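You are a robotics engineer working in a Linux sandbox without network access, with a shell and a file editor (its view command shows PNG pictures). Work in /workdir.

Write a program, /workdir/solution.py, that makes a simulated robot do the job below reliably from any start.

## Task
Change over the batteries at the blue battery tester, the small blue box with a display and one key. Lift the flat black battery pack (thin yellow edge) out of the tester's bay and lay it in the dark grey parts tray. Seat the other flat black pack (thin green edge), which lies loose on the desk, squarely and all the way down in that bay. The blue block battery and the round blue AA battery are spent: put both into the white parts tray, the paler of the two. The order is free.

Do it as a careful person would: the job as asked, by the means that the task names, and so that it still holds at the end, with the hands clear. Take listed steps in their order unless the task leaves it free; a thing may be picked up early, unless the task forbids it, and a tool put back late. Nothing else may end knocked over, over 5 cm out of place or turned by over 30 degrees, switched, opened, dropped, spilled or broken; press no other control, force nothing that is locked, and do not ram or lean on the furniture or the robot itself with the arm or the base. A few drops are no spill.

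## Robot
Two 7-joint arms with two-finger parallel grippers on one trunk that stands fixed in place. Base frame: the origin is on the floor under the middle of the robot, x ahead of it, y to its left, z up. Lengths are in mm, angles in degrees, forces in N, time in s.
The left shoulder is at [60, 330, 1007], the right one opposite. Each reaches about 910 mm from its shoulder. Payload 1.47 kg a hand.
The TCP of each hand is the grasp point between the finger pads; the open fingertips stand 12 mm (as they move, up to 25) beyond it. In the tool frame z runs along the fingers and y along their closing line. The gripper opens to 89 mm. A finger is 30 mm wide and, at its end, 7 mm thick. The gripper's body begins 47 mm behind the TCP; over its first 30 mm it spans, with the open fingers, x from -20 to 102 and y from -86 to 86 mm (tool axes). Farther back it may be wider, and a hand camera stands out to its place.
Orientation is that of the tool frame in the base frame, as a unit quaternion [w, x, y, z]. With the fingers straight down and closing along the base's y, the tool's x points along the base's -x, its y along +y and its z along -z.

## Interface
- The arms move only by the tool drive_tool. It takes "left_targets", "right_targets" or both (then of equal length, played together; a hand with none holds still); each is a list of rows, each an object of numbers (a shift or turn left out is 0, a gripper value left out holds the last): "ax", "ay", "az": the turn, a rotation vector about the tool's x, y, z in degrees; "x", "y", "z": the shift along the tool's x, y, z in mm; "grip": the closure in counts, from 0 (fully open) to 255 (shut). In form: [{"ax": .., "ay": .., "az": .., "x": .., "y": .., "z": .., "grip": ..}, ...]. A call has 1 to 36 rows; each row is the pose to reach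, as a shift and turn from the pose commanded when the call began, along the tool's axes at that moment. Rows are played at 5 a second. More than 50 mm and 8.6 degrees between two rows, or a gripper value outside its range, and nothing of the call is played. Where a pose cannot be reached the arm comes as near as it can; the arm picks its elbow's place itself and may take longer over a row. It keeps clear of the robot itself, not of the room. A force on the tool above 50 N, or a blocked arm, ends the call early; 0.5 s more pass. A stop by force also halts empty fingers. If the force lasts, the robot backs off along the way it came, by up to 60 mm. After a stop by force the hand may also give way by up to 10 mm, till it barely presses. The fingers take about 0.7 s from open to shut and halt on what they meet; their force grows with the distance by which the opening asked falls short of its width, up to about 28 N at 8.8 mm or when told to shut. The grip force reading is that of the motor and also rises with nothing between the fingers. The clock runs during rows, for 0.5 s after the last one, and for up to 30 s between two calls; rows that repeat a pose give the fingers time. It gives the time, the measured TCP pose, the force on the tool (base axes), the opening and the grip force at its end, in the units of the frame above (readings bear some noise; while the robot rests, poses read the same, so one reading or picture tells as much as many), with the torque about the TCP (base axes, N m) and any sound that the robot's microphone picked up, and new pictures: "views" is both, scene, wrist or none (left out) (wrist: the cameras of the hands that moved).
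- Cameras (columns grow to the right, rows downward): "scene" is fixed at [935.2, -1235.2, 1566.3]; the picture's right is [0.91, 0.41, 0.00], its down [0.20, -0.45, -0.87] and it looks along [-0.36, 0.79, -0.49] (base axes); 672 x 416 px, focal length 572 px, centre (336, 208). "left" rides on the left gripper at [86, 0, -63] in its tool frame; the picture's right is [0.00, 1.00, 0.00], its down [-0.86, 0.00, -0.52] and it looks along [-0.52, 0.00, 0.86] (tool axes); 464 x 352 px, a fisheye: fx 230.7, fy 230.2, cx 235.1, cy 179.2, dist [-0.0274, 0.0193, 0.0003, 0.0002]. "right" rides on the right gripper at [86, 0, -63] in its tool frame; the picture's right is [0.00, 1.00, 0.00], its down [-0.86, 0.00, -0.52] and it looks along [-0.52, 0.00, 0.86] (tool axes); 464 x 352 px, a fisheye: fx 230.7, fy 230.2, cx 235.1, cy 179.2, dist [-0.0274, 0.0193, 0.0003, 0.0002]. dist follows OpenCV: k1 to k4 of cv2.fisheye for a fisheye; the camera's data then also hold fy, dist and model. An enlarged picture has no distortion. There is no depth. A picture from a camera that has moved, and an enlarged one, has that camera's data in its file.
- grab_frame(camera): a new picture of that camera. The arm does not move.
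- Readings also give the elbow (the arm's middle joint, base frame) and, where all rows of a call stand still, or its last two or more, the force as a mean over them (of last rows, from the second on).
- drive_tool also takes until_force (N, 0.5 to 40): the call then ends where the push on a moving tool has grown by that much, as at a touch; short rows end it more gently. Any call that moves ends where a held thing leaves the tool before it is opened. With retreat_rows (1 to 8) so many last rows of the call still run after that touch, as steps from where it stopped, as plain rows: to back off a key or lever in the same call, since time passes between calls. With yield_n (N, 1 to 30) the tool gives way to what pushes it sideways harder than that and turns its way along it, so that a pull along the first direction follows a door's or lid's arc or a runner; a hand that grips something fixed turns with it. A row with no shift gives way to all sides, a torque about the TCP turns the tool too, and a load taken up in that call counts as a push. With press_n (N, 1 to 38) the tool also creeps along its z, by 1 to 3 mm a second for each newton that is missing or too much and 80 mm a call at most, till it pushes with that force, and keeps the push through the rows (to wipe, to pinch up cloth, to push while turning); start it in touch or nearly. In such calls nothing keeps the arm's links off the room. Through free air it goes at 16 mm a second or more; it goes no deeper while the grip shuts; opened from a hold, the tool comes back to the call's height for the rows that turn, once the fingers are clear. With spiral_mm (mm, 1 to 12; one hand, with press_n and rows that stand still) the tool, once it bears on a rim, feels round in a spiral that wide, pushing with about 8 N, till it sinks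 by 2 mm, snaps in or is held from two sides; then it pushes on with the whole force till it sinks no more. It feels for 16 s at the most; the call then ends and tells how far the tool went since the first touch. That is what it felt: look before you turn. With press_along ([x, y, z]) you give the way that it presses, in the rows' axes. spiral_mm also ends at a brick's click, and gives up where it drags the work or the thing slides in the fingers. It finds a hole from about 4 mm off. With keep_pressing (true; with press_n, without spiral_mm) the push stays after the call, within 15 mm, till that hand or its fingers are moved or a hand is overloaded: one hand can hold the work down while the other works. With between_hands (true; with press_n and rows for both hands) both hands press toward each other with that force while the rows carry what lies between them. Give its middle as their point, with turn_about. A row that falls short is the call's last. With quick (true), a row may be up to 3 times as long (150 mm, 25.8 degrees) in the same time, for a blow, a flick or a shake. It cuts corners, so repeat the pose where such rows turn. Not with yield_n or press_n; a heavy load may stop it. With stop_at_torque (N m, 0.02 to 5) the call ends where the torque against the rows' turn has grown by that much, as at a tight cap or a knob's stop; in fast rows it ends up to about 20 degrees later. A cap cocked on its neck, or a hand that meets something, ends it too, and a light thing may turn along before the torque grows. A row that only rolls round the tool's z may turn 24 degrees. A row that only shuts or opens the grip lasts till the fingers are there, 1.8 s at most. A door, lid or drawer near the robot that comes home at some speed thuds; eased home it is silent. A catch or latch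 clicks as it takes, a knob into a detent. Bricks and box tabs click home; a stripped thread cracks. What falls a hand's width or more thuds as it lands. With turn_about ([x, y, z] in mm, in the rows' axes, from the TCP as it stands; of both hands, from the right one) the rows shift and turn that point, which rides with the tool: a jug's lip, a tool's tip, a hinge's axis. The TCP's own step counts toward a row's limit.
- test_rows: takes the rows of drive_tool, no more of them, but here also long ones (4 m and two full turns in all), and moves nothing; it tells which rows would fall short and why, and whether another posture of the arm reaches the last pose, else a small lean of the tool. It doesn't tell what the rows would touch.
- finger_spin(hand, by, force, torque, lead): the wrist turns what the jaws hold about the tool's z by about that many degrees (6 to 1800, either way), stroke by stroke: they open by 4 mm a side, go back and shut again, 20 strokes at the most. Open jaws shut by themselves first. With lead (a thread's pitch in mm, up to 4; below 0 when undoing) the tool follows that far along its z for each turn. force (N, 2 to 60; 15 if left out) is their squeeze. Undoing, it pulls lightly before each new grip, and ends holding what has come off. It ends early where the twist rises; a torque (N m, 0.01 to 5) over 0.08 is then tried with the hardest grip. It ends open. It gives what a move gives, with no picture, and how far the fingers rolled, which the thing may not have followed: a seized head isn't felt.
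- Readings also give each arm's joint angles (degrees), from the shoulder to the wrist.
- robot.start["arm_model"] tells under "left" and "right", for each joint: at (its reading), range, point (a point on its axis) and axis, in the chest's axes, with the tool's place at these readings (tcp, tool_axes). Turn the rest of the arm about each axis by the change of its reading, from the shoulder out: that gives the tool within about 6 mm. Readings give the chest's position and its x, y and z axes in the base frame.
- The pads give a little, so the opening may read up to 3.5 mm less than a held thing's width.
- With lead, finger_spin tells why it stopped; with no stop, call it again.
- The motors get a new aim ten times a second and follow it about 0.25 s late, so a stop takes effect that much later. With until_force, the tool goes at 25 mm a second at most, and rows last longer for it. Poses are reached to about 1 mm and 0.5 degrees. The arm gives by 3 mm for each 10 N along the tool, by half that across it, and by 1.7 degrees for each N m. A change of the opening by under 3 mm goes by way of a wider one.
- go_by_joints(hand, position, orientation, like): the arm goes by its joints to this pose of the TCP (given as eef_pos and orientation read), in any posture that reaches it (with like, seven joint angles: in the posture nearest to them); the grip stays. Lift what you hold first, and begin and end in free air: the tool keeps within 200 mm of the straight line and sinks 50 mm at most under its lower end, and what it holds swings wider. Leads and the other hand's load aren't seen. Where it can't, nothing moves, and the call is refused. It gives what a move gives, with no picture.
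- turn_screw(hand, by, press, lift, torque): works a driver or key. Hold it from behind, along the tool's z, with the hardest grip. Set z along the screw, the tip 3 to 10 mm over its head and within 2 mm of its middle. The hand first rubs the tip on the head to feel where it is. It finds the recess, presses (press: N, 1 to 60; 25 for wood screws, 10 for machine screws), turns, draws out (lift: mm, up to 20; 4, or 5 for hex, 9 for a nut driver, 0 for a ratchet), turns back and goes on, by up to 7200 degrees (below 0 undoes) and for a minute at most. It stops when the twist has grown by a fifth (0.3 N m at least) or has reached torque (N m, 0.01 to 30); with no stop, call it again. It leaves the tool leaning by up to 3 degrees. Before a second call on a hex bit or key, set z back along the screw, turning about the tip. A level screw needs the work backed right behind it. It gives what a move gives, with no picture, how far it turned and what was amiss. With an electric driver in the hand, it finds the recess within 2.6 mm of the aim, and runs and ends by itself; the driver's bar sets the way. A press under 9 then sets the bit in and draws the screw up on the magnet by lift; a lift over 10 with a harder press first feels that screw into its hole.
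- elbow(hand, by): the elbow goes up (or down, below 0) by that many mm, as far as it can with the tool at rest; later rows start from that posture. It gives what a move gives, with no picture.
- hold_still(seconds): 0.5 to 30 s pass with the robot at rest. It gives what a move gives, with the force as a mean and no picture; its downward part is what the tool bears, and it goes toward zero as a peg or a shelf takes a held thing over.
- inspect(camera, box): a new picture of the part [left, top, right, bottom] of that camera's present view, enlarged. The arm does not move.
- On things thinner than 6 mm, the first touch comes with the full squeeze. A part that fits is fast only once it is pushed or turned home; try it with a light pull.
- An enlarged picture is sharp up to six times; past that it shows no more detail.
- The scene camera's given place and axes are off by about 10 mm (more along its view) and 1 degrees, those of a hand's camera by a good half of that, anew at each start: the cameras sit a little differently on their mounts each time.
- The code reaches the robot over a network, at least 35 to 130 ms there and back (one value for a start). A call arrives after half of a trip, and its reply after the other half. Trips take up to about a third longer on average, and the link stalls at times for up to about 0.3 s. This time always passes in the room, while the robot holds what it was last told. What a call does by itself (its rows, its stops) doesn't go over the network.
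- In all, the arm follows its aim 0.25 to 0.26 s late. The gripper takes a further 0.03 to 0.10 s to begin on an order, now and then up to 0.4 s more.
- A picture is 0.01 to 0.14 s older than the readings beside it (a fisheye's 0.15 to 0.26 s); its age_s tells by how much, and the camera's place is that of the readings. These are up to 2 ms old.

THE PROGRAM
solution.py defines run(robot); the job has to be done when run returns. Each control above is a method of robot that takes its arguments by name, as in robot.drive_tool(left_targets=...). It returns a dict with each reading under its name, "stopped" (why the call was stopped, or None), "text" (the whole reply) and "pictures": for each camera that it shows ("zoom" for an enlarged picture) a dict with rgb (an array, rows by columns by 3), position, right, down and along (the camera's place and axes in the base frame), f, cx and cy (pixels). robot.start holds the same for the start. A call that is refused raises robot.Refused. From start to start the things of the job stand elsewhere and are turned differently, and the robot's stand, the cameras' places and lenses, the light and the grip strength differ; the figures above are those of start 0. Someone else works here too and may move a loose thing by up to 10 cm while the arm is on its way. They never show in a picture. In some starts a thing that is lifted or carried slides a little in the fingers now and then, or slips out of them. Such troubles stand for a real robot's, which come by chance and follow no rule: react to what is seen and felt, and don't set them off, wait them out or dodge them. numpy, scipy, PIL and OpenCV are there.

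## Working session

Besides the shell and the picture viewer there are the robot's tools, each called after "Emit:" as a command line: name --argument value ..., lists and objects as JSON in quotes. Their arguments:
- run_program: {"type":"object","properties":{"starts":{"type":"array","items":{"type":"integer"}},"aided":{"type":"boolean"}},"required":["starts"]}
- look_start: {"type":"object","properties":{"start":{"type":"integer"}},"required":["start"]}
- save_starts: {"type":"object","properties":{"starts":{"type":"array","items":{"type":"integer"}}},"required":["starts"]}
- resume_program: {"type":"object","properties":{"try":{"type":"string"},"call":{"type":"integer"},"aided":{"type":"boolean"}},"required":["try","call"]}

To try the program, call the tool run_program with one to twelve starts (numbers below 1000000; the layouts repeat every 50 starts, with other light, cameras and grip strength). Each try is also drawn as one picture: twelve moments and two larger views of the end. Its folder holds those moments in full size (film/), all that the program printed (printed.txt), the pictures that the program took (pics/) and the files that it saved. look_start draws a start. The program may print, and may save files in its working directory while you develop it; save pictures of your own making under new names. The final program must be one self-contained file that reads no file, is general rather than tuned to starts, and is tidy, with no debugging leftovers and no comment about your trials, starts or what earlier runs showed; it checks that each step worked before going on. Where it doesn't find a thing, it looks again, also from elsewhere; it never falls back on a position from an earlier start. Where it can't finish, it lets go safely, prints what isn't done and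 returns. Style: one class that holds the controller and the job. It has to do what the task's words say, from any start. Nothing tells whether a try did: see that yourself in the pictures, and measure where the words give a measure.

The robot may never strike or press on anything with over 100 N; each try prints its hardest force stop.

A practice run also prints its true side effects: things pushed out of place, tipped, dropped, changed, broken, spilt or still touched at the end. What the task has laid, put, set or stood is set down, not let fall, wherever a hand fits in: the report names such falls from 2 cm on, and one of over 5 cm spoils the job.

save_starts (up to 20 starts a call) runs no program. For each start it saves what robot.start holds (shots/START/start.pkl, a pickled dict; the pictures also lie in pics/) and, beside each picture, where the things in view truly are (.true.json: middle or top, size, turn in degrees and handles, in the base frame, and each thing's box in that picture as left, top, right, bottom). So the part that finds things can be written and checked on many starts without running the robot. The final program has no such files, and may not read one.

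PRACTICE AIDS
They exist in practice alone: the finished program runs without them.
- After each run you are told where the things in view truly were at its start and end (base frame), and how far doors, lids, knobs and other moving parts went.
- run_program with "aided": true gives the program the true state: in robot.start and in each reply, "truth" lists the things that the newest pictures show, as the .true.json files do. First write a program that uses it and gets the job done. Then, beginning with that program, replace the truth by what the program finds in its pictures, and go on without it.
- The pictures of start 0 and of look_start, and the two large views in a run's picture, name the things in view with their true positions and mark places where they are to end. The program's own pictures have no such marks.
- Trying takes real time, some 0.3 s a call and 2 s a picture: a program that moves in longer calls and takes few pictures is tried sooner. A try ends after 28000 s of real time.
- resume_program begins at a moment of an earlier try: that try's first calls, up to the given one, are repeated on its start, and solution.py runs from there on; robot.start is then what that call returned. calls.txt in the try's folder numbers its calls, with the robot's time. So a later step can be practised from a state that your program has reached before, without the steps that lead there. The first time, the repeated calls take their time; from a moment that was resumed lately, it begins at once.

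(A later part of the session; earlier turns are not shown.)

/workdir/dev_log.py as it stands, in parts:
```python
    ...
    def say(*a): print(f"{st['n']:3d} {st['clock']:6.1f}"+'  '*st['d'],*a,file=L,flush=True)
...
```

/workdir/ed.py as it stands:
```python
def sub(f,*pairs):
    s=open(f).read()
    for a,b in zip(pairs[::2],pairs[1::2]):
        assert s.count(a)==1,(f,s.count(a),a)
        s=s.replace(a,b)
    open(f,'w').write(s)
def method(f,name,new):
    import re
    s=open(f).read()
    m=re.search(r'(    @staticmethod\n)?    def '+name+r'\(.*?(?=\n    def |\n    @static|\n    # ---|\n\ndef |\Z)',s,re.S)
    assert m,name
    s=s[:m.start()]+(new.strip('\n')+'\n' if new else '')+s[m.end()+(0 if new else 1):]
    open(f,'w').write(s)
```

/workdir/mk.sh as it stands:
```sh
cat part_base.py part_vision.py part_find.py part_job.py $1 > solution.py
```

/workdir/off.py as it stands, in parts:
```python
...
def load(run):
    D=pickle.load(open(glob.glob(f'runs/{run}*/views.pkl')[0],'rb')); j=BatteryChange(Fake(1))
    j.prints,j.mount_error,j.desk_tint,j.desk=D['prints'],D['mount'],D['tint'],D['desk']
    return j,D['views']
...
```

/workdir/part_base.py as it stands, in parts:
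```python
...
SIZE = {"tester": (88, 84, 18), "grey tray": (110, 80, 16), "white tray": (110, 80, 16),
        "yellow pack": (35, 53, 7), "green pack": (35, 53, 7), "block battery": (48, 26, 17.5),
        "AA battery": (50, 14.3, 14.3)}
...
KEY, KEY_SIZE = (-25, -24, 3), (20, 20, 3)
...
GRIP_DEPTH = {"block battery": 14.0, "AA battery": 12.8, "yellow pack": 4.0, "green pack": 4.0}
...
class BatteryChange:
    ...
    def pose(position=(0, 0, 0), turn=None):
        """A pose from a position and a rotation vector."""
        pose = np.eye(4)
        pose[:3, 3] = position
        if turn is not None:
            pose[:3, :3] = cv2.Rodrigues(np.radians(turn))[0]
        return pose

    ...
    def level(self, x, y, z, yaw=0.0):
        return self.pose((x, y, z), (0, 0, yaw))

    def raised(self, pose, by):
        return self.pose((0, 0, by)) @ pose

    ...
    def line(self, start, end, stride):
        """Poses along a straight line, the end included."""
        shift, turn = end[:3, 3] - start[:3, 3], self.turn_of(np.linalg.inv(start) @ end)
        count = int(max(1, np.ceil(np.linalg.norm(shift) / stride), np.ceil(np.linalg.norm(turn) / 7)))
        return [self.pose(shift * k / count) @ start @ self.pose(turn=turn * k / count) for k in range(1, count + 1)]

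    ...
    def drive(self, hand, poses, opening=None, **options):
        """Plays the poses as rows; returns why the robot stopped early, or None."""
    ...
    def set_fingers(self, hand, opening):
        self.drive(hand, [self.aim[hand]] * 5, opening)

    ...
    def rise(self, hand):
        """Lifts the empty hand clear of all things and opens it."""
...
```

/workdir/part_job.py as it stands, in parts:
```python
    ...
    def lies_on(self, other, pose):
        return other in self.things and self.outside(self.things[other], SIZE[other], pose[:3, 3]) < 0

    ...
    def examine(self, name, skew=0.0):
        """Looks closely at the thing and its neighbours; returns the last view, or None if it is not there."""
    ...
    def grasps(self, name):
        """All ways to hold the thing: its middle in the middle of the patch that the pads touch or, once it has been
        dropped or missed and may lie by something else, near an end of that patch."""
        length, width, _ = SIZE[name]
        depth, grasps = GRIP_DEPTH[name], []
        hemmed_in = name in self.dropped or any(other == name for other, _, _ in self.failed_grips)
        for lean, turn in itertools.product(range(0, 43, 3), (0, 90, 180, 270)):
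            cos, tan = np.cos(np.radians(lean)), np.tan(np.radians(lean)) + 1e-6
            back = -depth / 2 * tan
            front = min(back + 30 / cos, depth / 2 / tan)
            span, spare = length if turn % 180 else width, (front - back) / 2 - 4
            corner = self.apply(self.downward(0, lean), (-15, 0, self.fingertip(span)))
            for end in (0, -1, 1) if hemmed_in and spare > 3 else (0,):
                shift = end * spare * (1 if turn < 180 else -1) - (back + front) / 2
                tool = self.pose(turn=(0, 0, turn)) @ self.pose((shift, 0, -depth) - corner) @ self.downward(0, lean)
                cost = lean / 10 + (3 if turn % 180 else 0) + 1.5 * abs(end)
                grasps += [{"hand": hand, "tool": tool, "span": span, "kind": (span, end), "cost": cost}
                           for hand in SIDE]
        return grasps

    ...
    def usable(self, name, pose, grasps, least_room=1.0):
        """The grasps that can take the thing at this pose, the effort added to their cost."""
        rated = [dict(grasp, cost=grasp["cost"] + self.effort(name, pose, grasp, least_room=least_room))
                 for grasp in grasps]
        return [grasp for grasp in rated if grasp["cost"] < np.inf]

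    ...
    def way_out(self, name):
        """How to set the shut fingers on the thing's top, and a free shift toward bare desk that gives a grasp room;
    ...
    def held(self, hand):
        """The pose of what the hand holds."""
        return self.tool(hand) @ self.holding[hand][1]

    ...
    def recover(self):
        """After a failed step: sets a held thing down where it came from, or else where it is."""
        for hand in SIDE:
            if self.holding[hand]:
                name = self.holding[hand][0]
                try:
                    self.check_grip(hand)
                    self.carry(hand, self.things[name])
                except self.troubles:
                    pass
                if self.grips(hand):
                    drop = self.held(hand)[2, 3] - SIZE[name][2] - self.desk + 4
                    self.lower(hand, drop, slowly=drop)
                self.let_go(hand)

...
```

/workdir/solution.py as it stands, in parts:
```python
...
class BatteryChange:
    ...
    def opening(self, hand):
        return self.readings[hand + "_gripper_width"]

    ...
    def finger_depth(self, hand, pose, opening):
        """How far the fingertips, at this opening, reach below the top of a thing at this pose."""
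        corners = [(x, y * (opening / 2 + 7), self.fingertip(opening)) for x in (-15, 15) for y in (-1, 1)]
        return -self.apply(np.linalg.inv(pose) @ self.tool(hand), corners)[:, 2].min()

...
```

View /workdir/v/a.png

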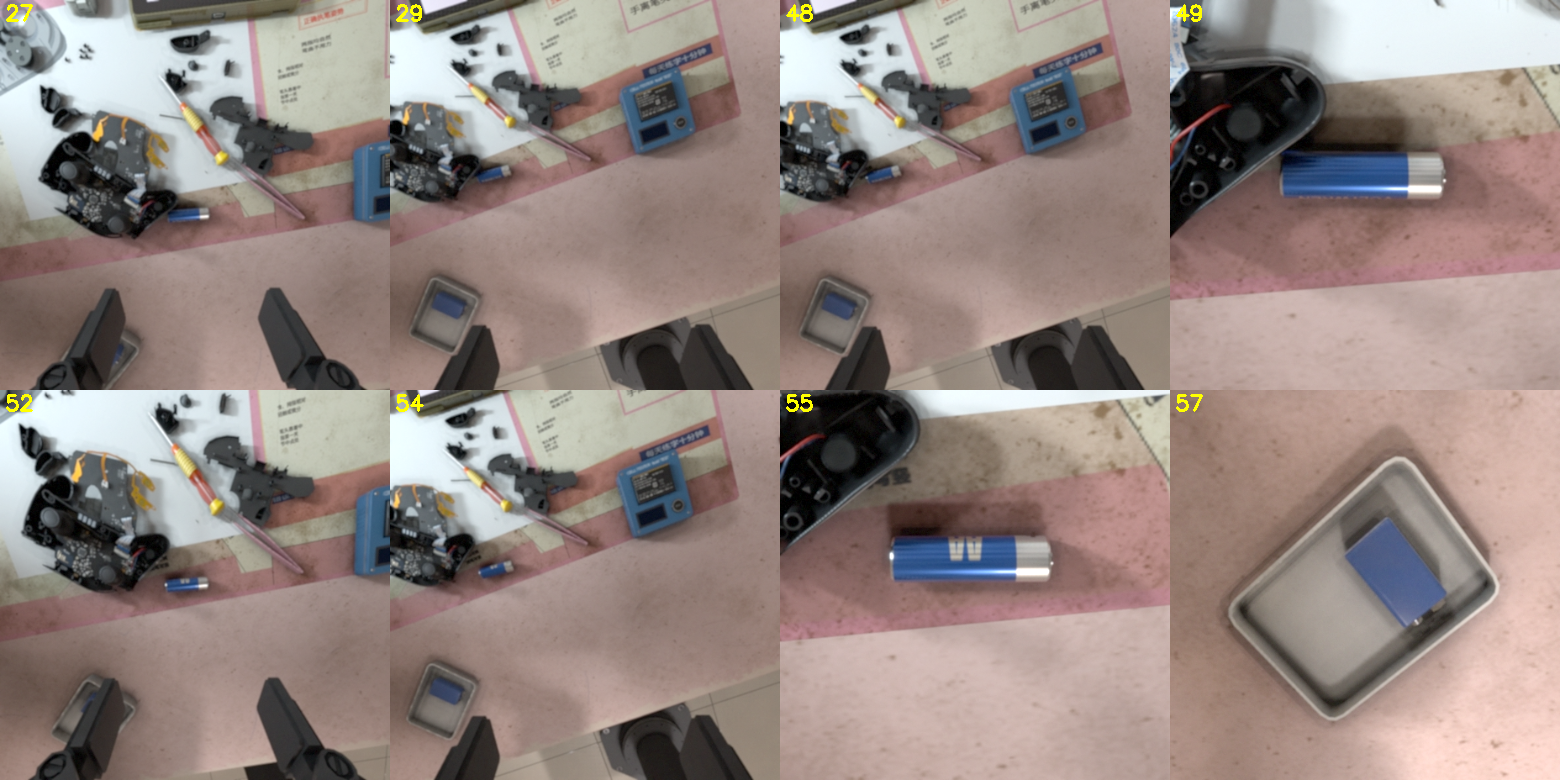

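```bash
cd /workdir; python3 - <<'EOF'
import pickle
for run in ('034','035'):
    D=pickle.load(open(f'runs/{run}_start646/views.pkl','rb'))
    for name in ('tiny spring','opened gamepad','flex contact pad','test key'):
        last=None
        for i,v in enumerate(D['views']):
            t=v['truth'].get(name)
            if not t: continue
            s={k:t[k] for k in t if k not in('name','box','size','boxes','handles') and 'box' not in k}
            if s!=last: print(run,name,i,s)
            last=s
EOF
```

```text
034 tiny spring 10 {'centre': [869.0, 169.0, 751.0], 'yaw': -90.0, 'tilt': 0, 'foot_top_z': [750.0, 751.0]}
034 tiny spring 37 {'centre': [869.0, 169.0, 751.0], 'yaw': -90.0, 'tilt': 2, 'foot_top_z': [750.0, 751.0]}
034 tiny spring 43 {'centre': [870.0, 169.0, 751.0], 'yaw': -91.0, 'tilt': 0, 'foot_top_z': [750.0, 751.0]}
034 tiny spring 56 {'centre': [870.0, 169.0, 751.0], 'yaw': -92.0, 'tilt': 0, 'foot_top_z': [750.0, 751.0]}
034 tiny spring 104 {'centre': [870.0, 169.0, 751.0], 'yaw': -92.0, 'tilt': 2, 'foot_top_z': [750.0, 751.0]}
034 opened gamepad 8 {'centre': [866.0, 282.0, 764.0], 'yaw': -90.0, 'tilt': 6, 'foot_top_z': [741.0, 788.0]}
034 opened gamepad 31 {'centre': [867.0, 283.0, 764.0], 'yaw': -88.0, 'tilt': 6, 'foot_top_z': [741.0, 787.0]}
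034 opened gamepad 37 {'centre': [867.0, 283.0, 764.0], 'yaw': -86.0, 'tilt': 6, 'foot_top_z': [741.0, 787.0]}
034 opened gamepad 43 {'centre': [868.0, 284.0, 764.0], 'yaw': -86.0, 'tilt': 6, 'foot_top_z': [741.0, 787.0]}
034 opened gamepad 56 {'centre': [868.0, 284.0, 764.0], 'yaw': -85.0, 'tilt': 6, 'foot_top_z': [741.0, 787.0]}
034 opened gamepad 62 {'centre': [869.0, 284.0, 764.0], 'yaw': -84.0, 'tilt': 6, 'foot_top_z': [741.0, 787.0]}
034 opened gamepad 104 {'centre': [871.0, 285.0, 764.0], 'yaw': -82.0, 'tilt': 6, 'foot_top_z': [741.0, 787.0]}
034 flex contact pad 27 {'centre': [896.0, 221.0, 775.0], 'moves': 'turns', 'axis': [0.86, -0.5, -0.06], 'pivot': [926.0, 235.0, 777.0], 'now': 2.1, 'shut_open': [0.0, 50.0]}
034 flex contact pad 31 {'centre': [900.0, 223.0, 775.0], 'moves': 'turns', 'axis': [0.88, -0.47, -0.05], 'pivot': [929.0, 239.0, 778.0], 'now': 2.2, 'shut_open': [0.0, 50.0]}
034 flex contact pad 39 {'centre': [901.0, 224.0, 775.0], 'moves': 'turns', 'axis': [0.89, -0.45, -0.05], 'pivot': [931.0, 240.0, 778.0], 'now': 2.1, 'shut_open': [0.0, 50.0]}
034 flex contact pad 45 {'centre': [901.0, 224.0, 775.0], 'moves': 'turns', 'axis': [0.89, -0.45, -0.05], 'pivot': [931.0, 241.0, 778.0], 'now': 2.1, 'shut_open': [0.0, 50.0]}
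034 flex contact pad 58 {'centre': [903.0, 225.0, 775.0], 'moves': 'turns', 'axis': [0.9, -0.43, -0.05], 'pivot': [933.0, 242.0, 778.0], 'now': 2.0, 'shut_open': [0.0, 50.0]}
034 flex contact pad 64 {'centre': [906.0, 227.0, 775.0], 'moves': 'turns', 'axis': [0.91, -0.41, -0.05], 'pivot': [935.0, 245.0, 778.0], 'now': 2.1, 'shut_open': [0.0, 50.0]}
034 flex contact pad 106 {'centre': [909.0, 228.0, 775.0], 'moves': 'turns', 'axis': [0.92, -0.39, -0.05], 'pivot': [937.0, 247.0, 778.0], 'now': 1.9, 'shut_open': [0.0, 50.0]}
034 test key 0 {'centre': [795.0, -74.0, 768.0], 'moves': 'slides', 'axis': [0.0, 0.0, -1.0], 'now': -0.0, 'shut_open': [0.0, 2.0]}
034 test key 71 {'centre': [796.0, -75.0, 768.0], 'moves': 'slides', 'axis': [0.0, 0.0, -1.0], 'now': -0.0, 'shut_open': [0.0, 2.0]}
034 test key 89 {'centre': [796.0, -75.0, 767.0], 'moves': 'slides', 'axis': [0.0, 0.0, -1.0], 'now': -0.0, 'shut_open': [0.0, 2.0]}
034 test key 90 {'centre': [796.0, -75.0, 768.0], 'moves': 'slides', 'axis': [0.0, 0.0, -1.0], 'now': -0.0, 'shut_open': [0.0, 2.0]}
035 tiny spring 9 {'centre': [869.0, 169.0, 751.0], 'yaw': -90.0, 'tilt': 0, 'foot_top_z': [750.0, 751.0]}
035 tiny spring 37 {'centre': [869.0, 169.0, 751.0], 'yaw': -90.0, 'tilt': 1, 'foot_top_z': [750.0, 751.0]}
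035 tiny spring 43 {'centre': [873.0, 173.0, 751.0], 'yaw': -105.0, 'tilt': 60, 'foot_top_z': [749.0, 753.0]}
035 opened gamepad 8 {'centre': [866.0, 282.0, 764.0], 'yaw': -90.0, 'tilt': 6, 'foot_top_z': [741.0, 788.0]}
035 opened gamepad 31 {'centre': [867.0, 283.0, 764.0], 'yaw': -88.0, 'tilt': 6, 'foot_top_z': [741.0, 787.0]}
035 opened gamepad 37 {'centre': [867.0, 283.0, 764.0], 'yaw': -86.0, 'tilt': 6, 'foot_top_z': [741.0, 787.0]}
035 opened gamepad 43 {'centre': [868.0, 283.0, 764.0], 'yaw': -85.0, 'tilt': 6, 'foot_top_z': [741.0, 787.0]}
035 flex contact pad 8 {'centre': [896.0, 221.0, 775.0], 'moves': 'turns', 'axis': [0.86, -0.5, -0.06], 'pivot': [926.0, 235.0, 777.0], 'now': 2.1, 'shut_open': [0.0, 50.0]}
035 flex contact pad 31 {'centre': [899.0, 223.0, 775.0], 'moves': 'turns', 'axis': [0.88, -0.47, -0.05], 'pivot': [929.0, 238.0, 778.0], 'now': 2.0, 'shut_open': [0.0, 50.0]}
035 flex contact pad 37 {'centre': [901.0, 224.0, 775.0], 'moves': 'turns', 'axis': [0.89, -0.45, -0.05], 'pivot': [930.0, 240.0, 778.0], 'now': 2.2, 'shut_open': [0.0, 50.0]}
035 flex contact pad 43 {'centre': [903.0, 224.0, 775.0], 'moves': 'turns', 'axis': [0.9, -0.43, -0.05], 'pivot': [932.0, 241.0, 778.0], 'now': 2.2, 'shut_open': [0.0, 50.0]}
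035 test key 0 {'centre': [795.0, -74.0, 768.0], 'moves': 'slides', 'axis': [0.0, 0.0, -1.0], 'now': -0.0, 'shut_open': [0.0, 2.0]}
035 test key 71 {'centre': [795.0, -75.0, 768.0], 'moves': 'slides', 'axis': [0.0, 0.0, -1.0], 'now': -0.0, 'shut_open': [0.0, 2.0]}
035 test key 93 {'centre': [795.0, -74.0, 768.0], 'moves': 'slides', 'axis': [0.0, 0.0, -1.0], 'now': -0.0, 'shut_open': [0.0, 2.0]}
035 test key 99 {'centre': [796.0, -74.0, 768.0], 'moves': 'slides', 'axis': [0.0, 0.0, -1.0], 'now': -0.0, 'shut_open': [0.0, 2.0]}
035 test key 146 {'centre': [796.0, -74.0, 767.0], 'moves': 'slides', 'axis': [0.0, 0.0, -1.0], 'now': -0.0, 'shut_open': [0.0, 2.0]}
035 test key 147 {'centre': [796.0, -74.0, 768.0], 'moves': 'slides', 'axis': [0.0, 0.0, -1.0], 'now': -0.0, 'shut_open': [0.0, 2.0]}
```

```bash
cd /workdir
for r in 013 020 021 022 023 024 027 028 029 032 033 034 035; do for d in runs/${r}_*; do s=$(grep -E "left the tool|not between|not to be seen in the hand" $d/printed.txt 2>/dev/null | sed -e 's/: stopped in row \([0-9]*\).*/@\1/' -e 's/: it is not between.*/@nb/' -e 's/ battery//' -e 's/ pack//' | tr '\n' ' '); printf "%s[%s] " "${d#runs/???_start}" "$s"; done; echo "<- $r"; done
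```

```text
105[block@8 yellow@11 yellow@11 ] 115[] 138[] 141[] 148[] 153[] 158[yellow@7 green@8 ] 167[] <- 013
300[] 302[] 304[] 306[] 310[] 311[] 313[block@13 AA@17 AA@1 ] 314[AA@12 green@9 ] 316[] 318[] 319[yellow@11 ] <- 020
420[] 421[] 422[yellow@nb ] 423[] 425[] 427[yellow@17 ] 428[] 429[yellow@7 ] 431[] 432[] 433[block@1 block@10 yellow@19 ] <- 021
421[] 425[green@7 ] <- 022
434[] 435[] 436[block@9 ] 437[] 439[] 440[] 442[] 443[] 444[] 447[] 449[] <- 023
500[yellow@11 ] 501[] 502[yellow@10 ] 503[yellow@13 ] 504[] 505[green@11 ] 506[] 507[] 508[] 509[] <- 024
510[] 511[] 512[] 513[] 514[] 515[yellow@14 yellow@7 yellow@9 green@19 ] 516[] 517[yellow@12 green@12 green@7 ] 518[] 519[AA@9 yellow@12 yellow@18 green@6 ] <- 027
515[] 516[] 518[yellow@12 yellow@5 ] <- 028
509[] 516[] 517[block@7 AA@10 yellow@10 ] <- 029
524[green@6 ] 526[yellow@11 green@14 green@1 ] 530[] 538[yellow@7 ] 541[block@10 green@7 green@19 ] 545[yellow@16 green@8 ] 546[yellow@9 ] 548[] 616[green@10 ] 617[] <- 032
624[yellow@7 ] 626[] 630[] 638[AA@9 ] 641[green@8 ] 645[] 646[yellow@4 ] 648[block@10 ] 666[] 667[AA@14 ] <- 033
646[] <- 034
646[green@10 green@nb green@9 ] <- 035
```

```bash
cd /workdir; wc -l runs/035_start646/calls.txt; grep -n -E " (515\.6|571\.3|686\.5|710\.3|712\.6) " runs/035_start646/calls.txt; printf 'def run(robot):\n    robot.hold_still(seconds=1)\n' > solution.py
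```

```text
629 runs/035_start646/calls.txt
400:400 515.6 s drive_tool
458:458 571.3 s drive_tool
557:557 686.5 s drive_tool
576:576 710.3 s drive_tool
578:578 712.6 s drive_tool
```

Emit:
resume_program --try "035_start646" --call 560

```text
start 646: the program ran to its end; ended at 695 s after 1 calls; force stops 0; side effects: tiny spring tipped; picture: runs/036_start646/film.png
truly, at the start (base frame, mm): yellow-edged battery pack middle [832.0, -50.0, 767.0], turned -90.0 degrees; grey parts tray top [679.0, -400.0, 751.0], turned -134.0 degrees; green-edged battery pack middle [664.0, -240.0, 753.0], turned -62.0 degrees; battery tester bay top [832.0, -50.0, 764.0], turned -90.0 degrees; block battery middle [716.0, 250.0, 759.0], turned -90.0 degrees; white parts tray top [646.0, 361.0, 751.0], turned -47.0 degrees; aa battery middle [749.0, 139.0, 757.0], turned 86.0 degrees; parts tray middle [646.0, 361.0, 758.0], turned -47.0 degrees; parts tray middle [679.0, -400.0, 758.0], turned -134.0 degrees; thumb stick middle [826.0, 276.0, 781.0], turned to 0.0 degrees (shut 0.0, open 20.0); pair of tweezers middle [832.0, 101.0, 755.0], turned -134.0 degrees
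truly, at the end (base frame, mm): yellow-edged battery pack middle [821.0, -86.0, 771.0], turned -126.0 degrees; grey parts tray top [679.0, -400.0, 751.0], turned -134.0 degrees; green-edged battery pack middle [843.0, -34.0, 771.0], turned -119.0 degrees; battery tester bay top [834.0, -48.0, 764.0], turned -90.0 degrees; block battery middle [658.0, 345.0, 760.0], turned -47.0 degrees; white parts tray top [646.0, 361.0, 751.0], turned -47.0 degrees; aa battery middle [631.0, 378.0, 759.0], turned 43.0 degrees; test key middle [797.0, -72.0, 768.0], slid to -0.0 (shut 0.0, open 2.0); battery tester middle [822.0, -48.0, 759.0], turned -90.0 degrees; tweezer leg middle [828.0, 88.0, 755.0], turned to -0.0 degrees (shut 0.0, open 4.0); pair of tweezers middle [832.0, 101.0, 755.0], turned -134.0 degrees; inner frame middle [893.0, 107.0, 757.0], turned -123.0 degrees; swivel cap middle [879.0, 149.0, 758.0], turned to -0.0 degrees (shut 0.0, open 360.0); red circuit board middle [815.0, -270.0, 753.0], turned -90.0 degrees; small button middle [972.0, 127.0, 753.0], turned -90.0 degrees; red screwdriver middle [931.0, 178.0, 757.0], turned -151.0 degrees
truly, parts that move: thumb stick turns from 0 (shut) to 20 (open) degrees: 0 at the start, 0 to 0 on the way, 0 at the end; ribbon loop turns from 0 (shut) to 50 (open) degrees: -0 at the start, -0.1 to -0 on the way, -0.1 at the end; flex contact pad turns from 0 (shut) to 50 (open) degrees: 2.1 at the start, 1.8 to 2.2 on the way, 2.2 at the end; flex tail turns from 0 (shut) to 50 (open) degrees: -0 at the start, -0 to -0 on the way, -0 at the end; flex cable turns from 0 (shut) to 50 (open) degrees: -0 at the start, -0.2 to -0 on the way, -0.2 at the end; swivel cap turns from 0 (shut) to 360 (open) degrees: -0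 at the start, -0 to -0 on the way, -0 at the end; test key slides from 0 (shut) to 2 (open) mm: -0 at the start, -0 to -0 on the way, -0 at the end; tweezer leg turns from 0 (shut) to 4 (open) degrees: -0 at the start, -0 to -0 on the way, -0 at the end
```

```bash
cd /workdir; cp final_033.py solution.py; sed -n '/    def way_out/,/    # -----/p;/    def pick/,/    def let_go/p;/    def slide/,/    def recover/p;/    def transfer/,/    def bring_home/p' part_job.py
```

```text
    def way_out(self, name):
        """How to set the shut fingers on the thing's top, and a free shift toward bare desk that gives a grasp room;
        or None."""
        if self.lies_on("tester", self.things[name]):
            return None
        grasps, (x, y), spots = self.grasps(name), self.things[name][:2, 3], self.free_spots(name)[:40]
        start = self.level(x, y, self.desk + SIZE[name][2], self.yaw_of(self.things[name]))
        touches = [dict(grasp, tool=self.raised(grasp["tool"], GRIP_DEPTH[name] + 2), span=0)
                   for grasp in grasps if grasp["kind"][1] == 0]
        touches, options = self.usable(name, self.things[name], touches), []
        for distance, heading in itertools.product((20, 40), np.radians(range(0, 360, 30))):
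            shift = self.pose(distance * np.array([np.cos(heading), np.sin(heading), 0]))
            end = shift @ start
            gaps = [self.gap(name, pose, self.underside(name, pose)) for pose in [start] + self.line(start, end, 5)]
            if min(gaps) > min(gaps[0], 2) - 1 and gaps[-1] > 3:
                cost = distance / 40 + min([grasp["cost"] for grasp in self.usable(name, end, grasps)], default=np.inf)
                cost += min([np.linalg.norm(spot - end[:3, 3]) / 10 for spot in spots], default=0)
                options += [(cost + touch["cost"], touch, shift) for touch in self.usable(name, end, touches)]
        cost, touch, shift = min(options, key=lambda option: option[0], default=(np.inf, None, None))
        return (touch, shift) if cost < np.inf else None

    # ---------------------------------------------------------------- handling
    def pick(self, name, grasp):
        """Lowers the opened fingers round the thing, no deeper than they feel room, and grips it."""
        hand, span, pose, depth = grasp["hand"], grasp["span"], self.things[name], GRIP_DEPTH[name]
        self.move(hand, self.raised(pose @ grasp["tool"], HOVER - 10), span + PLAY)
        if self.lower(hand, depth + 1 - self.finger_depth(hand, pose, span + PLAY)):
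            depth = min(depth, self.finger_depth(hand, pose, span + PLAY) + 0.6)
        may_lean = name in self.dropped and name not in PRINT
        if depth < 0.45 * GRIP_DEPTH[name] and not may_lean:
            self.failed_grips.append((name, pose, grasp["kind"]))
            raise RuntimeError("the fingers met something beside it")
        self.move(hand, self.raised(pose @ grasp["tool"], GRIP_DEPTH[name] - depth))
        self.set_fingers(hand, span - SQUEEZE if name in PRINT else 0)
        if name not in PRINT and self.opening(hand) > SIZE[name][2] - 4:
            span = min(span, self.opening(hand))    # it may lie on another side than it seems to
        self.holding[hand] = (name, np.linalg.inv(self.tool(hand)) @ pose, span)
        if not self.grips(hand):
            self.failed_grips.append((name, pose, grasp["kind"]))
            raise RuntimeError("the fingers have missed it")

    def carry(self, hand, place):
        """Lifts the held thing with the hardest grip and takes it, low over the desk, to above this place."""
        name, in_hand, _ = self.holding[hand]
        lifted, end = (self.aloft(name, pose) @ np.linalg.inv(in_hand) for pose in (self.held(hand), place))
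        self.move(hand, lifted, opening=0, stride=5.0)
        route = self.route(hand, lifted, end) or self.route(hand, lifted, end, slack=6.0)
        if route is None:
            raise RuntimeError("the arm has no way there")
        self.travel(hand, route)
        self.check_grip(hand)

    def let_go(self, hand):
    def slide(self, name, touch, shift):
        """Draws the thing out of a tight place with the shut fingers pressed lightly on its top."""
        hand, pose = touch["hand"], self.things[name]
        self.approach(name, touch)
        self.set_fingers(hand, 0)
        touched = self.lower(hand, GRIP_DEPTH[name] - self.finger_depth(hand, pose, 0), slowly=GRIP_DEPTH[name] + 8)
        if not touched or self.finger_depth(hand, pose, 0) < -4:
            raise RuntimeError("the fingers have missed its top")
        start = self.aim[hand]
        self.drive(hand, [start] * 4 + self.line(start, shift @ start, 2), press_n=5.0,
                   press_along=(-start[2, :3]).tolist())
        self.things[name] = shift @ pose

    def recover(self):
    def transfer(self, name):
        """Takes the thing to its goal or, where no single grip does that, to a place where it is easier to take.

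        A grasp that has failed where it lies is put behind others, and after three failures the thing is drawn away.
        """
        start = self.things[name]
        failed = [kind for other, pose, kind in self.failed_grips if other == name and self.apart(pose, start) < 10]
        grasps = [dict(grasp, cost=grasp["cost"] + 2 * failed.count(grasp["kind"])) for grasp in self.grasps(name)]
        grasps = self.usable(name, start, grasps) or self.usable(name, start, grasps, least_room=-8.0)
        direct = self.plan(name, start, grasps, self.places(name))
        plan = direct or self.detour(name, grasps)
        way = self.way_out(name) if plan is None or len(failed) % 4 == 3 else None
        if way:
            self.failed_grips.append((name, start, None))
            return self.slide(name, *way)
        if plan is None:
            raise RuntimeError("no grip takes it to its place")
        grasp, place = plan
        hand = grasp["hand"]
        self.approach(name, grasp)
        self.pick(name, grasp)
        self.carry(hand, place)
        if not direct:
            self.lay(hand, place)
        elif GOAL[name] == "tester":
            self.seat(hand)
        else:
            self.lay_in_tray(hand, place)

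    def bring_home(self, name):
```

```bash
cd /workdir; cat > e13.py <<'EOF'
from ed import *
import re
for f in ('part_base.py','part_job.py'):
    s=open(f).read().replace('self.failed_grips','self.failures'); open(f,'w').write(s)
sub('part_base.py',"        self.failures = []                          # the thing's name, its pose and the kind of grasp\n",
"        self.failures = []                              # the thing's name, its pose and the kind of grasp or \"slide\"\n")
method('part_base.py','lower','''
    def lower(self, hand, drop, force=2.0):
        """Sinks slowly by so much, or till the tool touches; tells whether it did."""
        poses = self.line(self.aim[hand], self.raised(self.aim[hand], -drop), 1)
        return self.drive(hand, poses, until_force=force) is not None
''')
sub('part_job.py',
", slowly=GRIP_DEPTH[name] + 8)",")",
'''                    drop = self.held(hand)[2, 3] - SIZE[name][2] - self.desk + 4
                    self.lower(hand, drop, slowly=drop)
''','''                    self.lower(hand, self.held(hand)[2, 3] - SIZE[name][2] - self.desk + 4)
''',
'''        A grasp that has failed where it lies is put behind others, and after three failures the thing is drawn away.
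''','''        Where the fingers have failed or seem to lack room, the thing is drawn away before they try to get in.
''',
'''        grasps = self.usable(name, start, grasps) or self.usable(name, start, grasps, least_room=-8.0)
''','''        roomy = self.usable(name, start, grasps)
        grasps = roomy or self.usable(name, start, grasps, least_room=-8.0)
''',
'''        way = self.way_out(name) if plan is None or len(failed) % 4 == 3 else None
        if way:
            self.failures.append((name, start, None))
''','''        hemmed_in = failed[-1] != "slide" if failed else not roomy
        way = self.way_out(name) if plan is None or hemmed_in else None
        if way:
            self.failures.append((name, start, "slide"))
''',
'''        hemmed_in = name in self.dropped or any(other == name for other, _, _ in self.failures)
''','''        troubled = name in self.dropped or any(other == name for other, _, _ in self.failures)
''',
"if hemmed_in and spare > 3","if troubled and spare > 3")
EOF
python3 e13.py; grep -n "slowly" part_*.py
cat > dev_key.py <<'EOF'

def extra(j,say):
    bh,ca=j.bring_home,j.carry
    def bring_home(name):
        return bh(name) if name=='yellow pack' else 0
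    def carry(hand,place):
        if j.lies_on('tester',j.things['yellow pack']):
            key=j.things['tester']@j.pose(KEY); off=[0,12,22][int(j.robot.start['left_eef_pos'][0]*10)%3]
            ca(hand,j.level(key[0,3],key[1,3]+off,j.things['yellow pack'][2,3],-11))
            print('staged drop over the key, offset',off,'underside',round(j.held(hand)[2,3]-7,1))
            j.set_fingers(hand,62); j.holding[hand]=None; j.rise(hand); j.examine('tester'); raise SystemExit
        return ca(hand,place)
    j.bring_home,j.carry=bring_home,carry
    r=j.run
    def run():
        try: r()
        except SystemExit: pass
    j.run=run
EOF
sh mk.sh "dev_log.py dev_key.py"; python3 -c "import ast;ast.parse(open('solution.py').read())"
```

```text
part_base.py:278:        """Sinks slowly by so much, or till the tool touches; tells whether it did."""
```

Emit:
run_program --starts '[646,624,630]' --aided true

```text
start 646: the program ran to its end; ended at 120 s after 90 calls; force stops 0; side effects: none; picture: runs/037_start646/film.png
truly, at the start (base frame, mm): yellow-edged battery pack middle [832.0, -50.0, 767.0], turned -90.0 degrees; grey parts tray top [679.0, -400.0, 751.0], turned -134.0 degrees; green-edged battery pack middle [664.0, -240.0, 753.0], turned -62.0 degrees; battery tester bay top [832.0, -50.0, 764.0], turned -90.0 degrees; block battery middle [716.0, 250.0, 759.0], turned -90.0 degrees; white parts tray top [646.0, 361.0, 751.0], turned -47.0 degrees; aa battery middle [749.0, 139.0, 757.0], turned 86.0 degrees; parts tray middle [646.0, 361.0, 758.0], turned -47.0 degrees; parts tray middle [679.0, -400.0, 758.0], turned -134.0 degrees; thumb stick middle [826.0, 276.0, 781.0], turned to 0.0 degrees (shut 0.0, open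 20.0); pair of tweezers middle [832.0, 101.0, 755.0], turned -134.0 degrees
truly, at the end (base frame, mm): yellow-edged battery pack middle [794.0, -53.0, 772.0], turned -100.0 degrees; grey parts tray top [679.0, -400.0, 751.0], turned -134.0 degrees; green-edged battery pack middle [664.0, -240.0, 753.0], turned -62.0 degrees; battery tester bay top [832.0, -50.0, 764.0], turned -90.0 degrees; block battery middle [716.0, 250.0, 759.0], turned -90.0 degrees; white parts tray top [646.0, 361.0, 751.0], turned -47.0 degrees; aa battery middle [749.0, 139.0, 757.0], turned 86.0 degrees; test key middle [795.0, -74.0, 768.0], slid to -0.0 (shut 0.0, open 2.0); battery tester middle [820.0, -50.0, 759.0], turned -90.0 degrees; tweezer leg middle [828.0, 88.0, 755.0], turned to -0.0 degrees (shut 0.0, open 4.0); pair of tweezers middle [832.0, 101.0, 755.0], turned -134.0 degrees; red circuit board middle [815.0, -270.0, 753.0], turned -90.0 degrees; inner frame middle [893.0, 107.0, 757.0], turned -123.0 degrees; swivel cap middle [879.0, 149.0, 758.0], turned to -0.0 degrees (shut 0.0, open 360.0); red screwdriver middle [931.0, 178.0, 757.0], turned -151.0 degrees; small button middle [972.0, 127.0, 753.0], turned -90.0 degrees
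truly, parts that move: thumb stick turns from 0 (shut) to 20 (open) degrees: 0 at the start, 0 to 0 on the way, 0 at the end; test key slides from 0 (shut) to 2 (open) mm: -0 at the start, -0 to -0 on the way, -0 at the end; tweezer leg turns from 0 (shut) to 4 (open) degrees: -0 at the start, -0 to -0 on the way, -0 at the end; swivel cap turns from 0 (shut) to 360 (open) degrees: -0 at the start, -0 to -0 on the way, -0 at the end; heat key slides from 0 (shut) to 2 (open) mm: -0 at the start, -0 to -0 on the way, -0 at the end; top pedestal drawer slides from 0 (shut) to 455 (open) mm: 0 at the start, 0 to 0 on the way, 0 at the end; thumb stick turns from 0 (shut) to 20 (open) degrees: 0 at the start, 0 to 0 on the way, 0 at the end; thumb stick turns from 0 (shut) to 20 (open) degrees: 0 at the start, 0 to 0 on the way, 0 at the end
staged drop over the key, offset 22 underside 776.5

start 624: the program ran to its end; ended at 122 s after 90 calls; force stops 0; side effects: none; picture: runs/037_start624/film.png
truly, at the start (base frame, mm): yellow-edged battery pack middle [832.0, -100.0, 767.0], turned -90.0 degrees; grey parts tray top [692.0, -385.0, 751.0], turned -137.0 degrees; green-edged battery pack middle [613.0, -112.0, 753.0], turned 4.0 degrees; battery tester bay top [832.0, -100.0, 764.0], turned -90.0 degrees; block battery middle [716.0, 200.0, 759.0], turned -90.0 degrees; white parts tray top [711.0, 350.0, 751.0], turned -10.0 degrees; aa battery middle [720.0, -12.0, 757.0], turned -54.0 degrees
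truly, at the end (base frame, mm): yellow-edged battery pack middle [794.0, -102.0, 772.0], turned -100.0 degrees; grey parts tray top [692.0, -385.0, 751.0], turned -137.0 degrees; green-edged battery pack middle [613.0, -112.0, 753.0], turned 4.0 degrees; battery tester bay top [831.0, -101.0, 764.0], turned -90.0 degrees; block battery middle [716.0, 200.0, 759.0], turned -90.0 degrees; white parts tray top [711.0, 350.0, 751.0], turned -10.0 degrees; aa battery middle [720.0, -12.0, 757.0], turned -54.0 degrees; test key middle [794.0, -125.0, 768.0], slid to -0.0 (shut 0.0, open 2.0); battery tester middle [819.0, -101.0, 759.0], turned -90.0 degrees; tweezer leg middle [828.0, 38.0, 755.0], turned to -0.0 degrees (shut 0.0, open 4.0); pair of tweezers middle [832.0, 51.0, 755.0], turned -134.0 degrees; red circuit board middle [815.0, -320.0, 753.0], turned -90.0 degrees; inner frame middle [893.0, 57.0, 757.0], turned -123.0 degrees; swivel cap middle [879.0, 99.0, 758.0], turned to -0.0 degrees (shut 0.0, open 360.0); parts tray middle [692.0, -385.0, 758.0], turned -137.0 degrees; red screwdriver middle [931.0, 128.0, 757.0], turned -151.0 degrees
truly, parts that move: test key slides from 0 (shut) to 2 (open) mm: -0 at the start, -0 to -0 on the way, -0 at the end; tweezer leg turns from 0 (shut) to 4 (open) degrees: -0 at the start, -0 to -0 on the way, -0 at the end; swivel cap turns from 0 (shut) to 360 (open) degrees: -0 at the start, -0 to -0 on the way, -0 at the end; thumb stick turns from 0 (shut) to 20 (open) degrees: 0 at the start, 0 to 0 on the way, 0 at the end; top pedestal drawer slides from 0 (shut) to 455 (open) mm: 0 at the start, 0 to 0 on the way, 0 at the end; thumb stick turns from 0 (shut) to 20 (open) degrees: 0 at the start, 0 to 0 on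 the way, 0 at the end; flex contact pad turns from 0 (shut) to 50 (open) degrees: 2.1 at the start, 2.1 to 2.1 on the way, 2.1 at the end; thumb stick turns from 0 (shut) to 20 (open) degrees: 0 at the start, 0 to 0 on the way, 0 at the end
staged drop over the key, offset 22 underside 776.3

start 630: the program ran to its end; ended at 118 s after 90 calls; force stops 0; side effects: none; picture: runs/037_start630/film.png
truly, at the start (base frame, mm): yellow-edged battery pack middle [782.0, -150.0, 767.0], turned -90.0 degrees; grey parts tray top [547.0, -434.0, 751.0], turned 64.0 degrees; green-edged battery pack middle [671.0, -364.0, 753.0], turned 7.0 degrees; battery tester bay top [782.0, -150.0, 764.0], turned -90.0 degrees; block battery middle [666.0, 150.0, 759.0], turned -90.0 degrees; white parts tray top [564.0, 3.0, 751.0], turned -73.0 degrees; aa battery middle [664.0, -64.0, 757.0], turned -29.0 degrees; parts tray middle [564.0, 3.0, 758.0], turned -73.0 degrees; parts tray middle [547.0, -434.0, 758.0], turned 64.0 degrees; thumb stick middle [776.0, 176.0, 781.0], turned to 0.0 degrees (shut 0.0, open 20.0); pair of tweezers middle [782.0, 1.0, 755.0], turned -134.0 degrees; tweezer leg middle [778.0, -12.0, 755.0], turned to -0.0 degrees (shut 0.0, open 4.0); test key middle [745.0, -174.0, 768.0], slid to -0.0 (shut 0.0, open 2.0); ribbon loop middle [821.0, 144.0, 776.0], turned to -0.0 degrees (shut 0.0, open 50.0); swivel cap middle [829.0, 49.0, 758.0], turned to -0.0 degrees (shut 0.0, open 360.0); opened gamepad middle [816.0, 182.0, 764.0], turned -90.0 degrees
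truly, at the end (base frame, mm): yellow-edged battery pack middle [746.0, -161.0, 773.0], turned -101.0 degrees; grey parts tray top [547.0, -434.0, 751.0], turned 64.0 degrees; green-edged battery pack middle [671.0, -364.0, 753.0], turned 7.0 degrees; battery tester bay top [782.0, -150.0, 764.0], turned -90.0 degrees; block battery middle [666.0, 150.0, 759.0], turned -90.0 degrees; white parts tray top [564.0, 3.0, 751.0], turned -73.0 degrees; aa battery middle [664.0, -64.0, 757.0], turned -29.0 degrees; battery tester middle [770.0, -150.0, 759.0], turned -90.0 degrees; tweezer leg middle [778.0, -12.0, 755.0], turned to -0.0 degrees (shut 0.0, open 4.0); pair of tweezers middle [782.0, 1.0, 755.0], turned -134.0 degrees; inner frame middle [843.0, 7.0, 757.0], turned -123.0 degrees; red circuit board middle [765.0, -370.0, 753.0], turned -90.0 degrees; parts tray middle [564.0, 3.0, 758.0], turned -73.0 degrees; swivel cap middle [829.0, 49.0, 758.0], turned to -0.0 degrees (shut 0.0, open 360.0); red screwdriver middle [881.0, 78.0, 757.0], turned -151.0 degrees; small button middle [922.0, 27.0, 753.0], turned -90.0 degrees
truly, parts that move: thumb stick turns from 0 (shut) to 20 (open) degrees: 0 at the start, 0 to 0 on the way, 0 at the end; tweezer leg turns from 0 (shut) to 4 (open) degrees: -0 at the start, -0 to -0 on the way, -0 at the end; test key slides from 0 (shut) to 2 (open) mm: -0 at the start, -0 to -0 on the way, -0 at the end; ribbon loop turns from 0 (shut) to 50 (open) degrees: -0 at the start, -0 to -0 on the way, -0 at the end; swivel cap turns from 0 (shut) to 360 (open) degrees: -0 at the start, -0 to -0 on the way, -0 at the end; thumb stick turns from 0 (shut) to 20 (open) degrees: 0 at the start, 0 to 0 on the way, 0 at the end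; thumb stick turns from 0 (shut) to 20 (open) degrees: 0 at the start, 0 to 0 on the way, 0 at the end; flex contact pad turns from 0 (shut) to 50 (open) degrees: 2.1 at the start, 2.1 to 2.1 on the way, 2.1 at the end
staged drop over the key, offset 12 underside 775.8
```

```bash
cd /workdir; cp final_033.py solution.py
```

```text
(no output)
```

```bash
cd /workdir
cat > dev_key.py <<'EOF'

def extra(j,say):
    bh,ca,lo,sf=j.bring_home,j.carry,j.lower,j.set_fingers; done=[]
    def key(h,what):
        if done:
            o=j.robot.inspect(camera=h,box=[150,100,320,270])
            say('KEY',what,[t.get('now') for t in o['truth'] if t['name']=='test key'],'tip z',round(-j.finger_depth(h,np.eye(4),j.opening(h)),1),'F',j.readings[h+'_wrist_force'],[(t['centre'],t['foot_top_z']) for t in o['truth'] if 'yellow' in t['name']])
    def bring_home(name):
        return bh(name) if name=='yellow pack' else 0
    def carry(hand,place):
        if not done:
            k=j.things['tester']@j.pose(KEY); off=22 if k[0,3]>780 and k[1,3]>-100 else 27 if k[0,3]>780 else 17
            ca(hand,j.level(k[0,3],k[1,3]+off,j.things['yellow pack'][2,3],-11))
            print('staged drop over the key, offset',off); done.append(1)
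            sf(hand,62); sf(hand,0); key(hand,'shut after drop'); raise RuntimeError('staged')
        return ca(hand,place)
    def lower(h,*a,**k): r=lo(h,*a,**k); key(h,'lower'); return r
    def set_fingers(h,o): sf(h,o); key(h,f'fingers {o:.0f}')
    j.bring_home,j.carry,j.lower,j.set_fingers=bring_home,carry,lower,set_fingers
EOF
sh mk.sh "dev_log.py dev_key.py"; python3 -c "import ast;ast.parse(open('solution.py').read())"
```

```text
(no output)
```

Emit:
run_program --starts '[646,624,630]' --aided true

```text
start 646: the program ran to its end; ended at 169 s after 132 calls; force stops 0; side effects: none; picture: runs/038_start646/film.png
truly, at the start (base frame, mm): yellow-edged battery pack middle [832.0, -50.0, 767.0], turned -90.0 degrees; grey parts tray top [679.0, -400.0, 751.0], turned -134.0 degrees; green-edged battery pack middle [664.0, -240.0, 753.0], turned -62.0 degrees; battery tester bay top [832.0, -50.0, 764.0], turned -90.0 degrees; block battery middle [716.0, 250.0, 759.0], turned -90.0 degrees; white parts tray top [646.0, 361.0, 751.0], turned -47.0 degrees; aa battery middle [749.0, 139.0, 757.0], turned 86.0 degrees; parts tray middle [646.0, 361.0, 758.0], turned -47.0 degrees; parts tray middle [679.0, -400.0, 758.0], turned -134.0 degrees; thumb stick middle [826.0, 276.0, 781.0], turned to 0.0 degrees (shut 0.0, open 20.0); pair of tweezers middle [832.0, 101.0, 755.0], turned -134.0 degrees
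truly, at the end (base frame, mm): yellow-edged battery pack middle [678.0, -400.0, 755.0], turned -112.0 degrees; grey parts tray top [679.0, -400.0, 751.0], turned -134.0 degrees; green-edged battery pack middle [664.0, -240.0, 753.0], turned -62.0 degrees; battery tester bay top [832.0, -50.0, 764.0], turned -90.0 degrees; block battery middle [716.0, 250.0, 759.0], turned -90.0 degrees; white parts tray top [646.0, 361.0, 751.0], turned -47.0 degrees; aa battery middle [749.0, 139.0, 757.0], turned 86.0 degrees; parts tray middle [646.0, 361.0, 758.0], turned -47.0 degrees; parts tray middle [679.0, -400.0, 758.0], turned -134.0 degrees
truly, parts that move: thumb stick turns from 0 (shut) to 20 (open) degrees: 0 at the start, 0 to 0 on the way, 0 at the end; test key slides from 0 (shut) to 2 (open) mm: -0 at the start, -0 to -0 on the way, -0 at the end; tweezer leg turns from 0 (shut) to 4 (open) degrees: -0 at the start, -0 to -0 on the way, -0 at the end; swivel cap turns from 0 (shut) to 360 (open) degrees: -0 at the start, -0 to -0 on the way, -0 at the end; heat key slides from 0 (shut) to 2 (open) mm: -0 at the start, -0 to -0 on the way, -0 at the end; top pedestal drawer slides from 0 (shut) to 455 (open) mm: 0 at the start, 0 to 0 on the way, 0 at the end; thumb stick turns from 0 (shut) to 20 (open) degrees: 0 at the start, 0 to 0 on the way, 0 at the end; thumb stick turns from 0 (shut) to 20 (open) degrees: 0 at the start, 0 to 0 on the way, 0 at the end
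staged drop over the key, offset 22
yellow pack: staged
Done: all four batteries are seen in their places.

start 624: the program ran to its end; ended at 177 s after 132 calls; force stops 0; side effects: none; picture: runs/038_start624/film.png
truly, at the start (base frame, mm): yellow-edged battery pack middle [832.0, -100.0, 767.0], turned -90.0 degrees; grey parts tray top [692.0, -385.0, 751.0], turned -137.0 degrees; green-edged battery pack middle [613.0, -112.0, 753.0], turned 4.0 degrees; battery tester bay top [832.0, -100.0, 764.0], turned -90.0 degrees; block battery middle [716.0, 200.0, 759.0], turned -90.0 degrees; white parts tray top [711.0, 350.0, 751.0], turned -10.0 degrees; aa battery middle [720.0, -12.0, 757.0], turned -54.0 degrees
truly, at the end (base frame, mm): yellow-edged battery pack middle [691.0, -385.0, 755.0], turned -115.0 degrees; grey parts tray top [692.0, -385.0, 751.0], turned -137.0 degrees; green-edged battery pack middle [613.0, -112.0, 753.0], turned 4.0 degrees; battery tester bay top [831.0, -101.0, 764.0], turned -90.0 degrees; block battery middle [716.0, 200.0, 759.0], turned -90.0 degrees; white parts tray top [711.0, 350.0, 751.0], turned -10.0 degrees; aa battery middle [720.0, -12.0, 757.0], turned -54.0 degrees; parts tray middle [692.0, -385.0, 758.0], turned -137.0 degrees
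truly, parts that move: test key slides from 0 (shut) to 2 (open) mm: -0 at the start, -0 to -0 on the way, -0 at the end; tweezer leg turns from 0 (shut) to 4 (open) degrees: -0 at the start, -0 to -0 on the way, -0 at the end; swivel cap turns from 0 (shut) to 360 (open) degrees: -0 at the start, -0 to -0 on the way, -0 at the end; thumb stick turns from 0 (shut) to 20 (open) degrees: 0 at the start, 0 to 0 on the way, 0 at the end; top pedestal drawer slides from 0 (shut) to 455 (open) mm: 0 at the start, 0 to 0 on the way, 0 at the end; thumb stick turns from 0 (shut) to 20 (open) degrees: 0 at the start, 0 to 0 on the way, 0 at the end; flex contact pad turns from 0 (shut) to 50 (open) degrees: 2.1 at the start, 2.1 to 2.1 on the way, 2.1 at the end; thumb stick turns from 0 (shut) to 20 (open) degrees: 0 at the start, 0 to 0 on the way, 0 at the end
staged drop over the key, offset 27
yellow pack: staged
Done: all four batteries are seen in their places.

start 630: the program ran to its end; ended at 168 s after 132 calls; force stops 0; side effects: none; picture: runs/038_start630/film.png
truly, at the start (base frame, mm): yellow-edged battery pack middle [782.0, -150.0, 767.0], turned -90.0 degrees; grey parts tray top [547.0, -434.0, 751.0], turned 64.0 degrees; green-edged battery pack middle [671.0, -364.0, 753.0], turned 7.0 degrees; battery tester bay top [782.0, -150.0, 764.0], turned -90.0 degrees; block battery middle [666.0, 150.0, 759.0], turned -90.0 degrees; white parts tray top [564.0, 3.0, 751.0], turned -73.0 degrees; aa battery middle [664.0, -64.0, 757.0], turned -29.0 degrees; parts tray middle [564.0, 3.0, 758.0], turned -73.0 degrees; parts tray middle [547.0, -434.0, 758.0], turned 64.0 degrees; thumb stick middle [776.0, 176.0, 781.0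], turned to 0.0 degrees (shut 0.0, open 20.0); pair of tweezers middle [782.0, 1.0, 755.0], turned -134.0 degrees; tweezer leg middle [778.0, -12.0, 755.0], turned to -0.0 degrees (shut 0.0, open 4.0); test key middle [745.0, -174.0, 768.0], slid to -0.0 (shut 0.0, open 2.0); ribbon loop middle [821.0, 144.0, 776.0], turned to -0.0 degrees (shut 0.0, open 50.0); swivel cap middle [829.0, 49.0, 758.0], turned to -0.0 degrees (shut 0.0, open 360.0); opened gamepad middle [816.0, 182.0, 764.0], turned -90.0 degrees
truly, at the end (base frame, mm): yellow-edged battery pack middle [548.0, -435.0, 755.0], turned -128.0 degrees; grey parts tray top [547.0, -434.0, 751.0], turned 64.0 degrees; green-edged battery pack middle [671.0, -364.0, 753.0], turned 7.0 degrees; battery tester bay top [782.0, -149.0, 764.0], turned -90.0 degrees; block battery middle [666.0, 150.0, 759.0], turned -90.0 degrees; white parts tray top [564.0, 3.0, 751.0], turned -73.0 degrees; aa battery middle [664.0, -64.0, 757.0], turned -29.0 degrees; parts tray middle [547.0, -434.0, 758.0], turned 64.0 degrees; antistatic brush middle [748.0, -474.0, 758.0], turned -82.0 degrees
truly, parts that move: thumb stick turns from 0 (shut) to 20 (open) degrees: 0 at the start, 0 to 0 on the way, 0 at the end; tweezer leg turns from 0 (shut) to 4 (open) degrees: -0 at the start, -0 to -0 on the way, -0 at the end; test key slides from 0 (shut) to 2 (open) mm: -0 at the start, -0 to -0 on the way, -0 at the end; ribbon loop turns from 0 (shut) to 50 (open) degrees: -0 at the start, -0 to -0 on the way, -0 at the end; swivel cap turns from 0 (shut) to 360 (open) degrees: -0 at the start, -0 to -0 on the way, -0 at the end; thumb stick turns from 0 (shut) to 20 (open) degrees: 0 at the start, 0 to 0 on the way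, 0 at the end; thumb stick turns from 0 (shut) to 20 (open) degrees: 0 at the start, 0 to 0 on the way, 0 at the end; flex contact pad turns from 0 (shut) to 50 (open) degrees: 2.1 at the start, 2.1 to 2.1 on the way, 2.1 at the end
staged drop over the key, offset 17
yellow pack: staged
Done: all four batteries are seen in their places.
```

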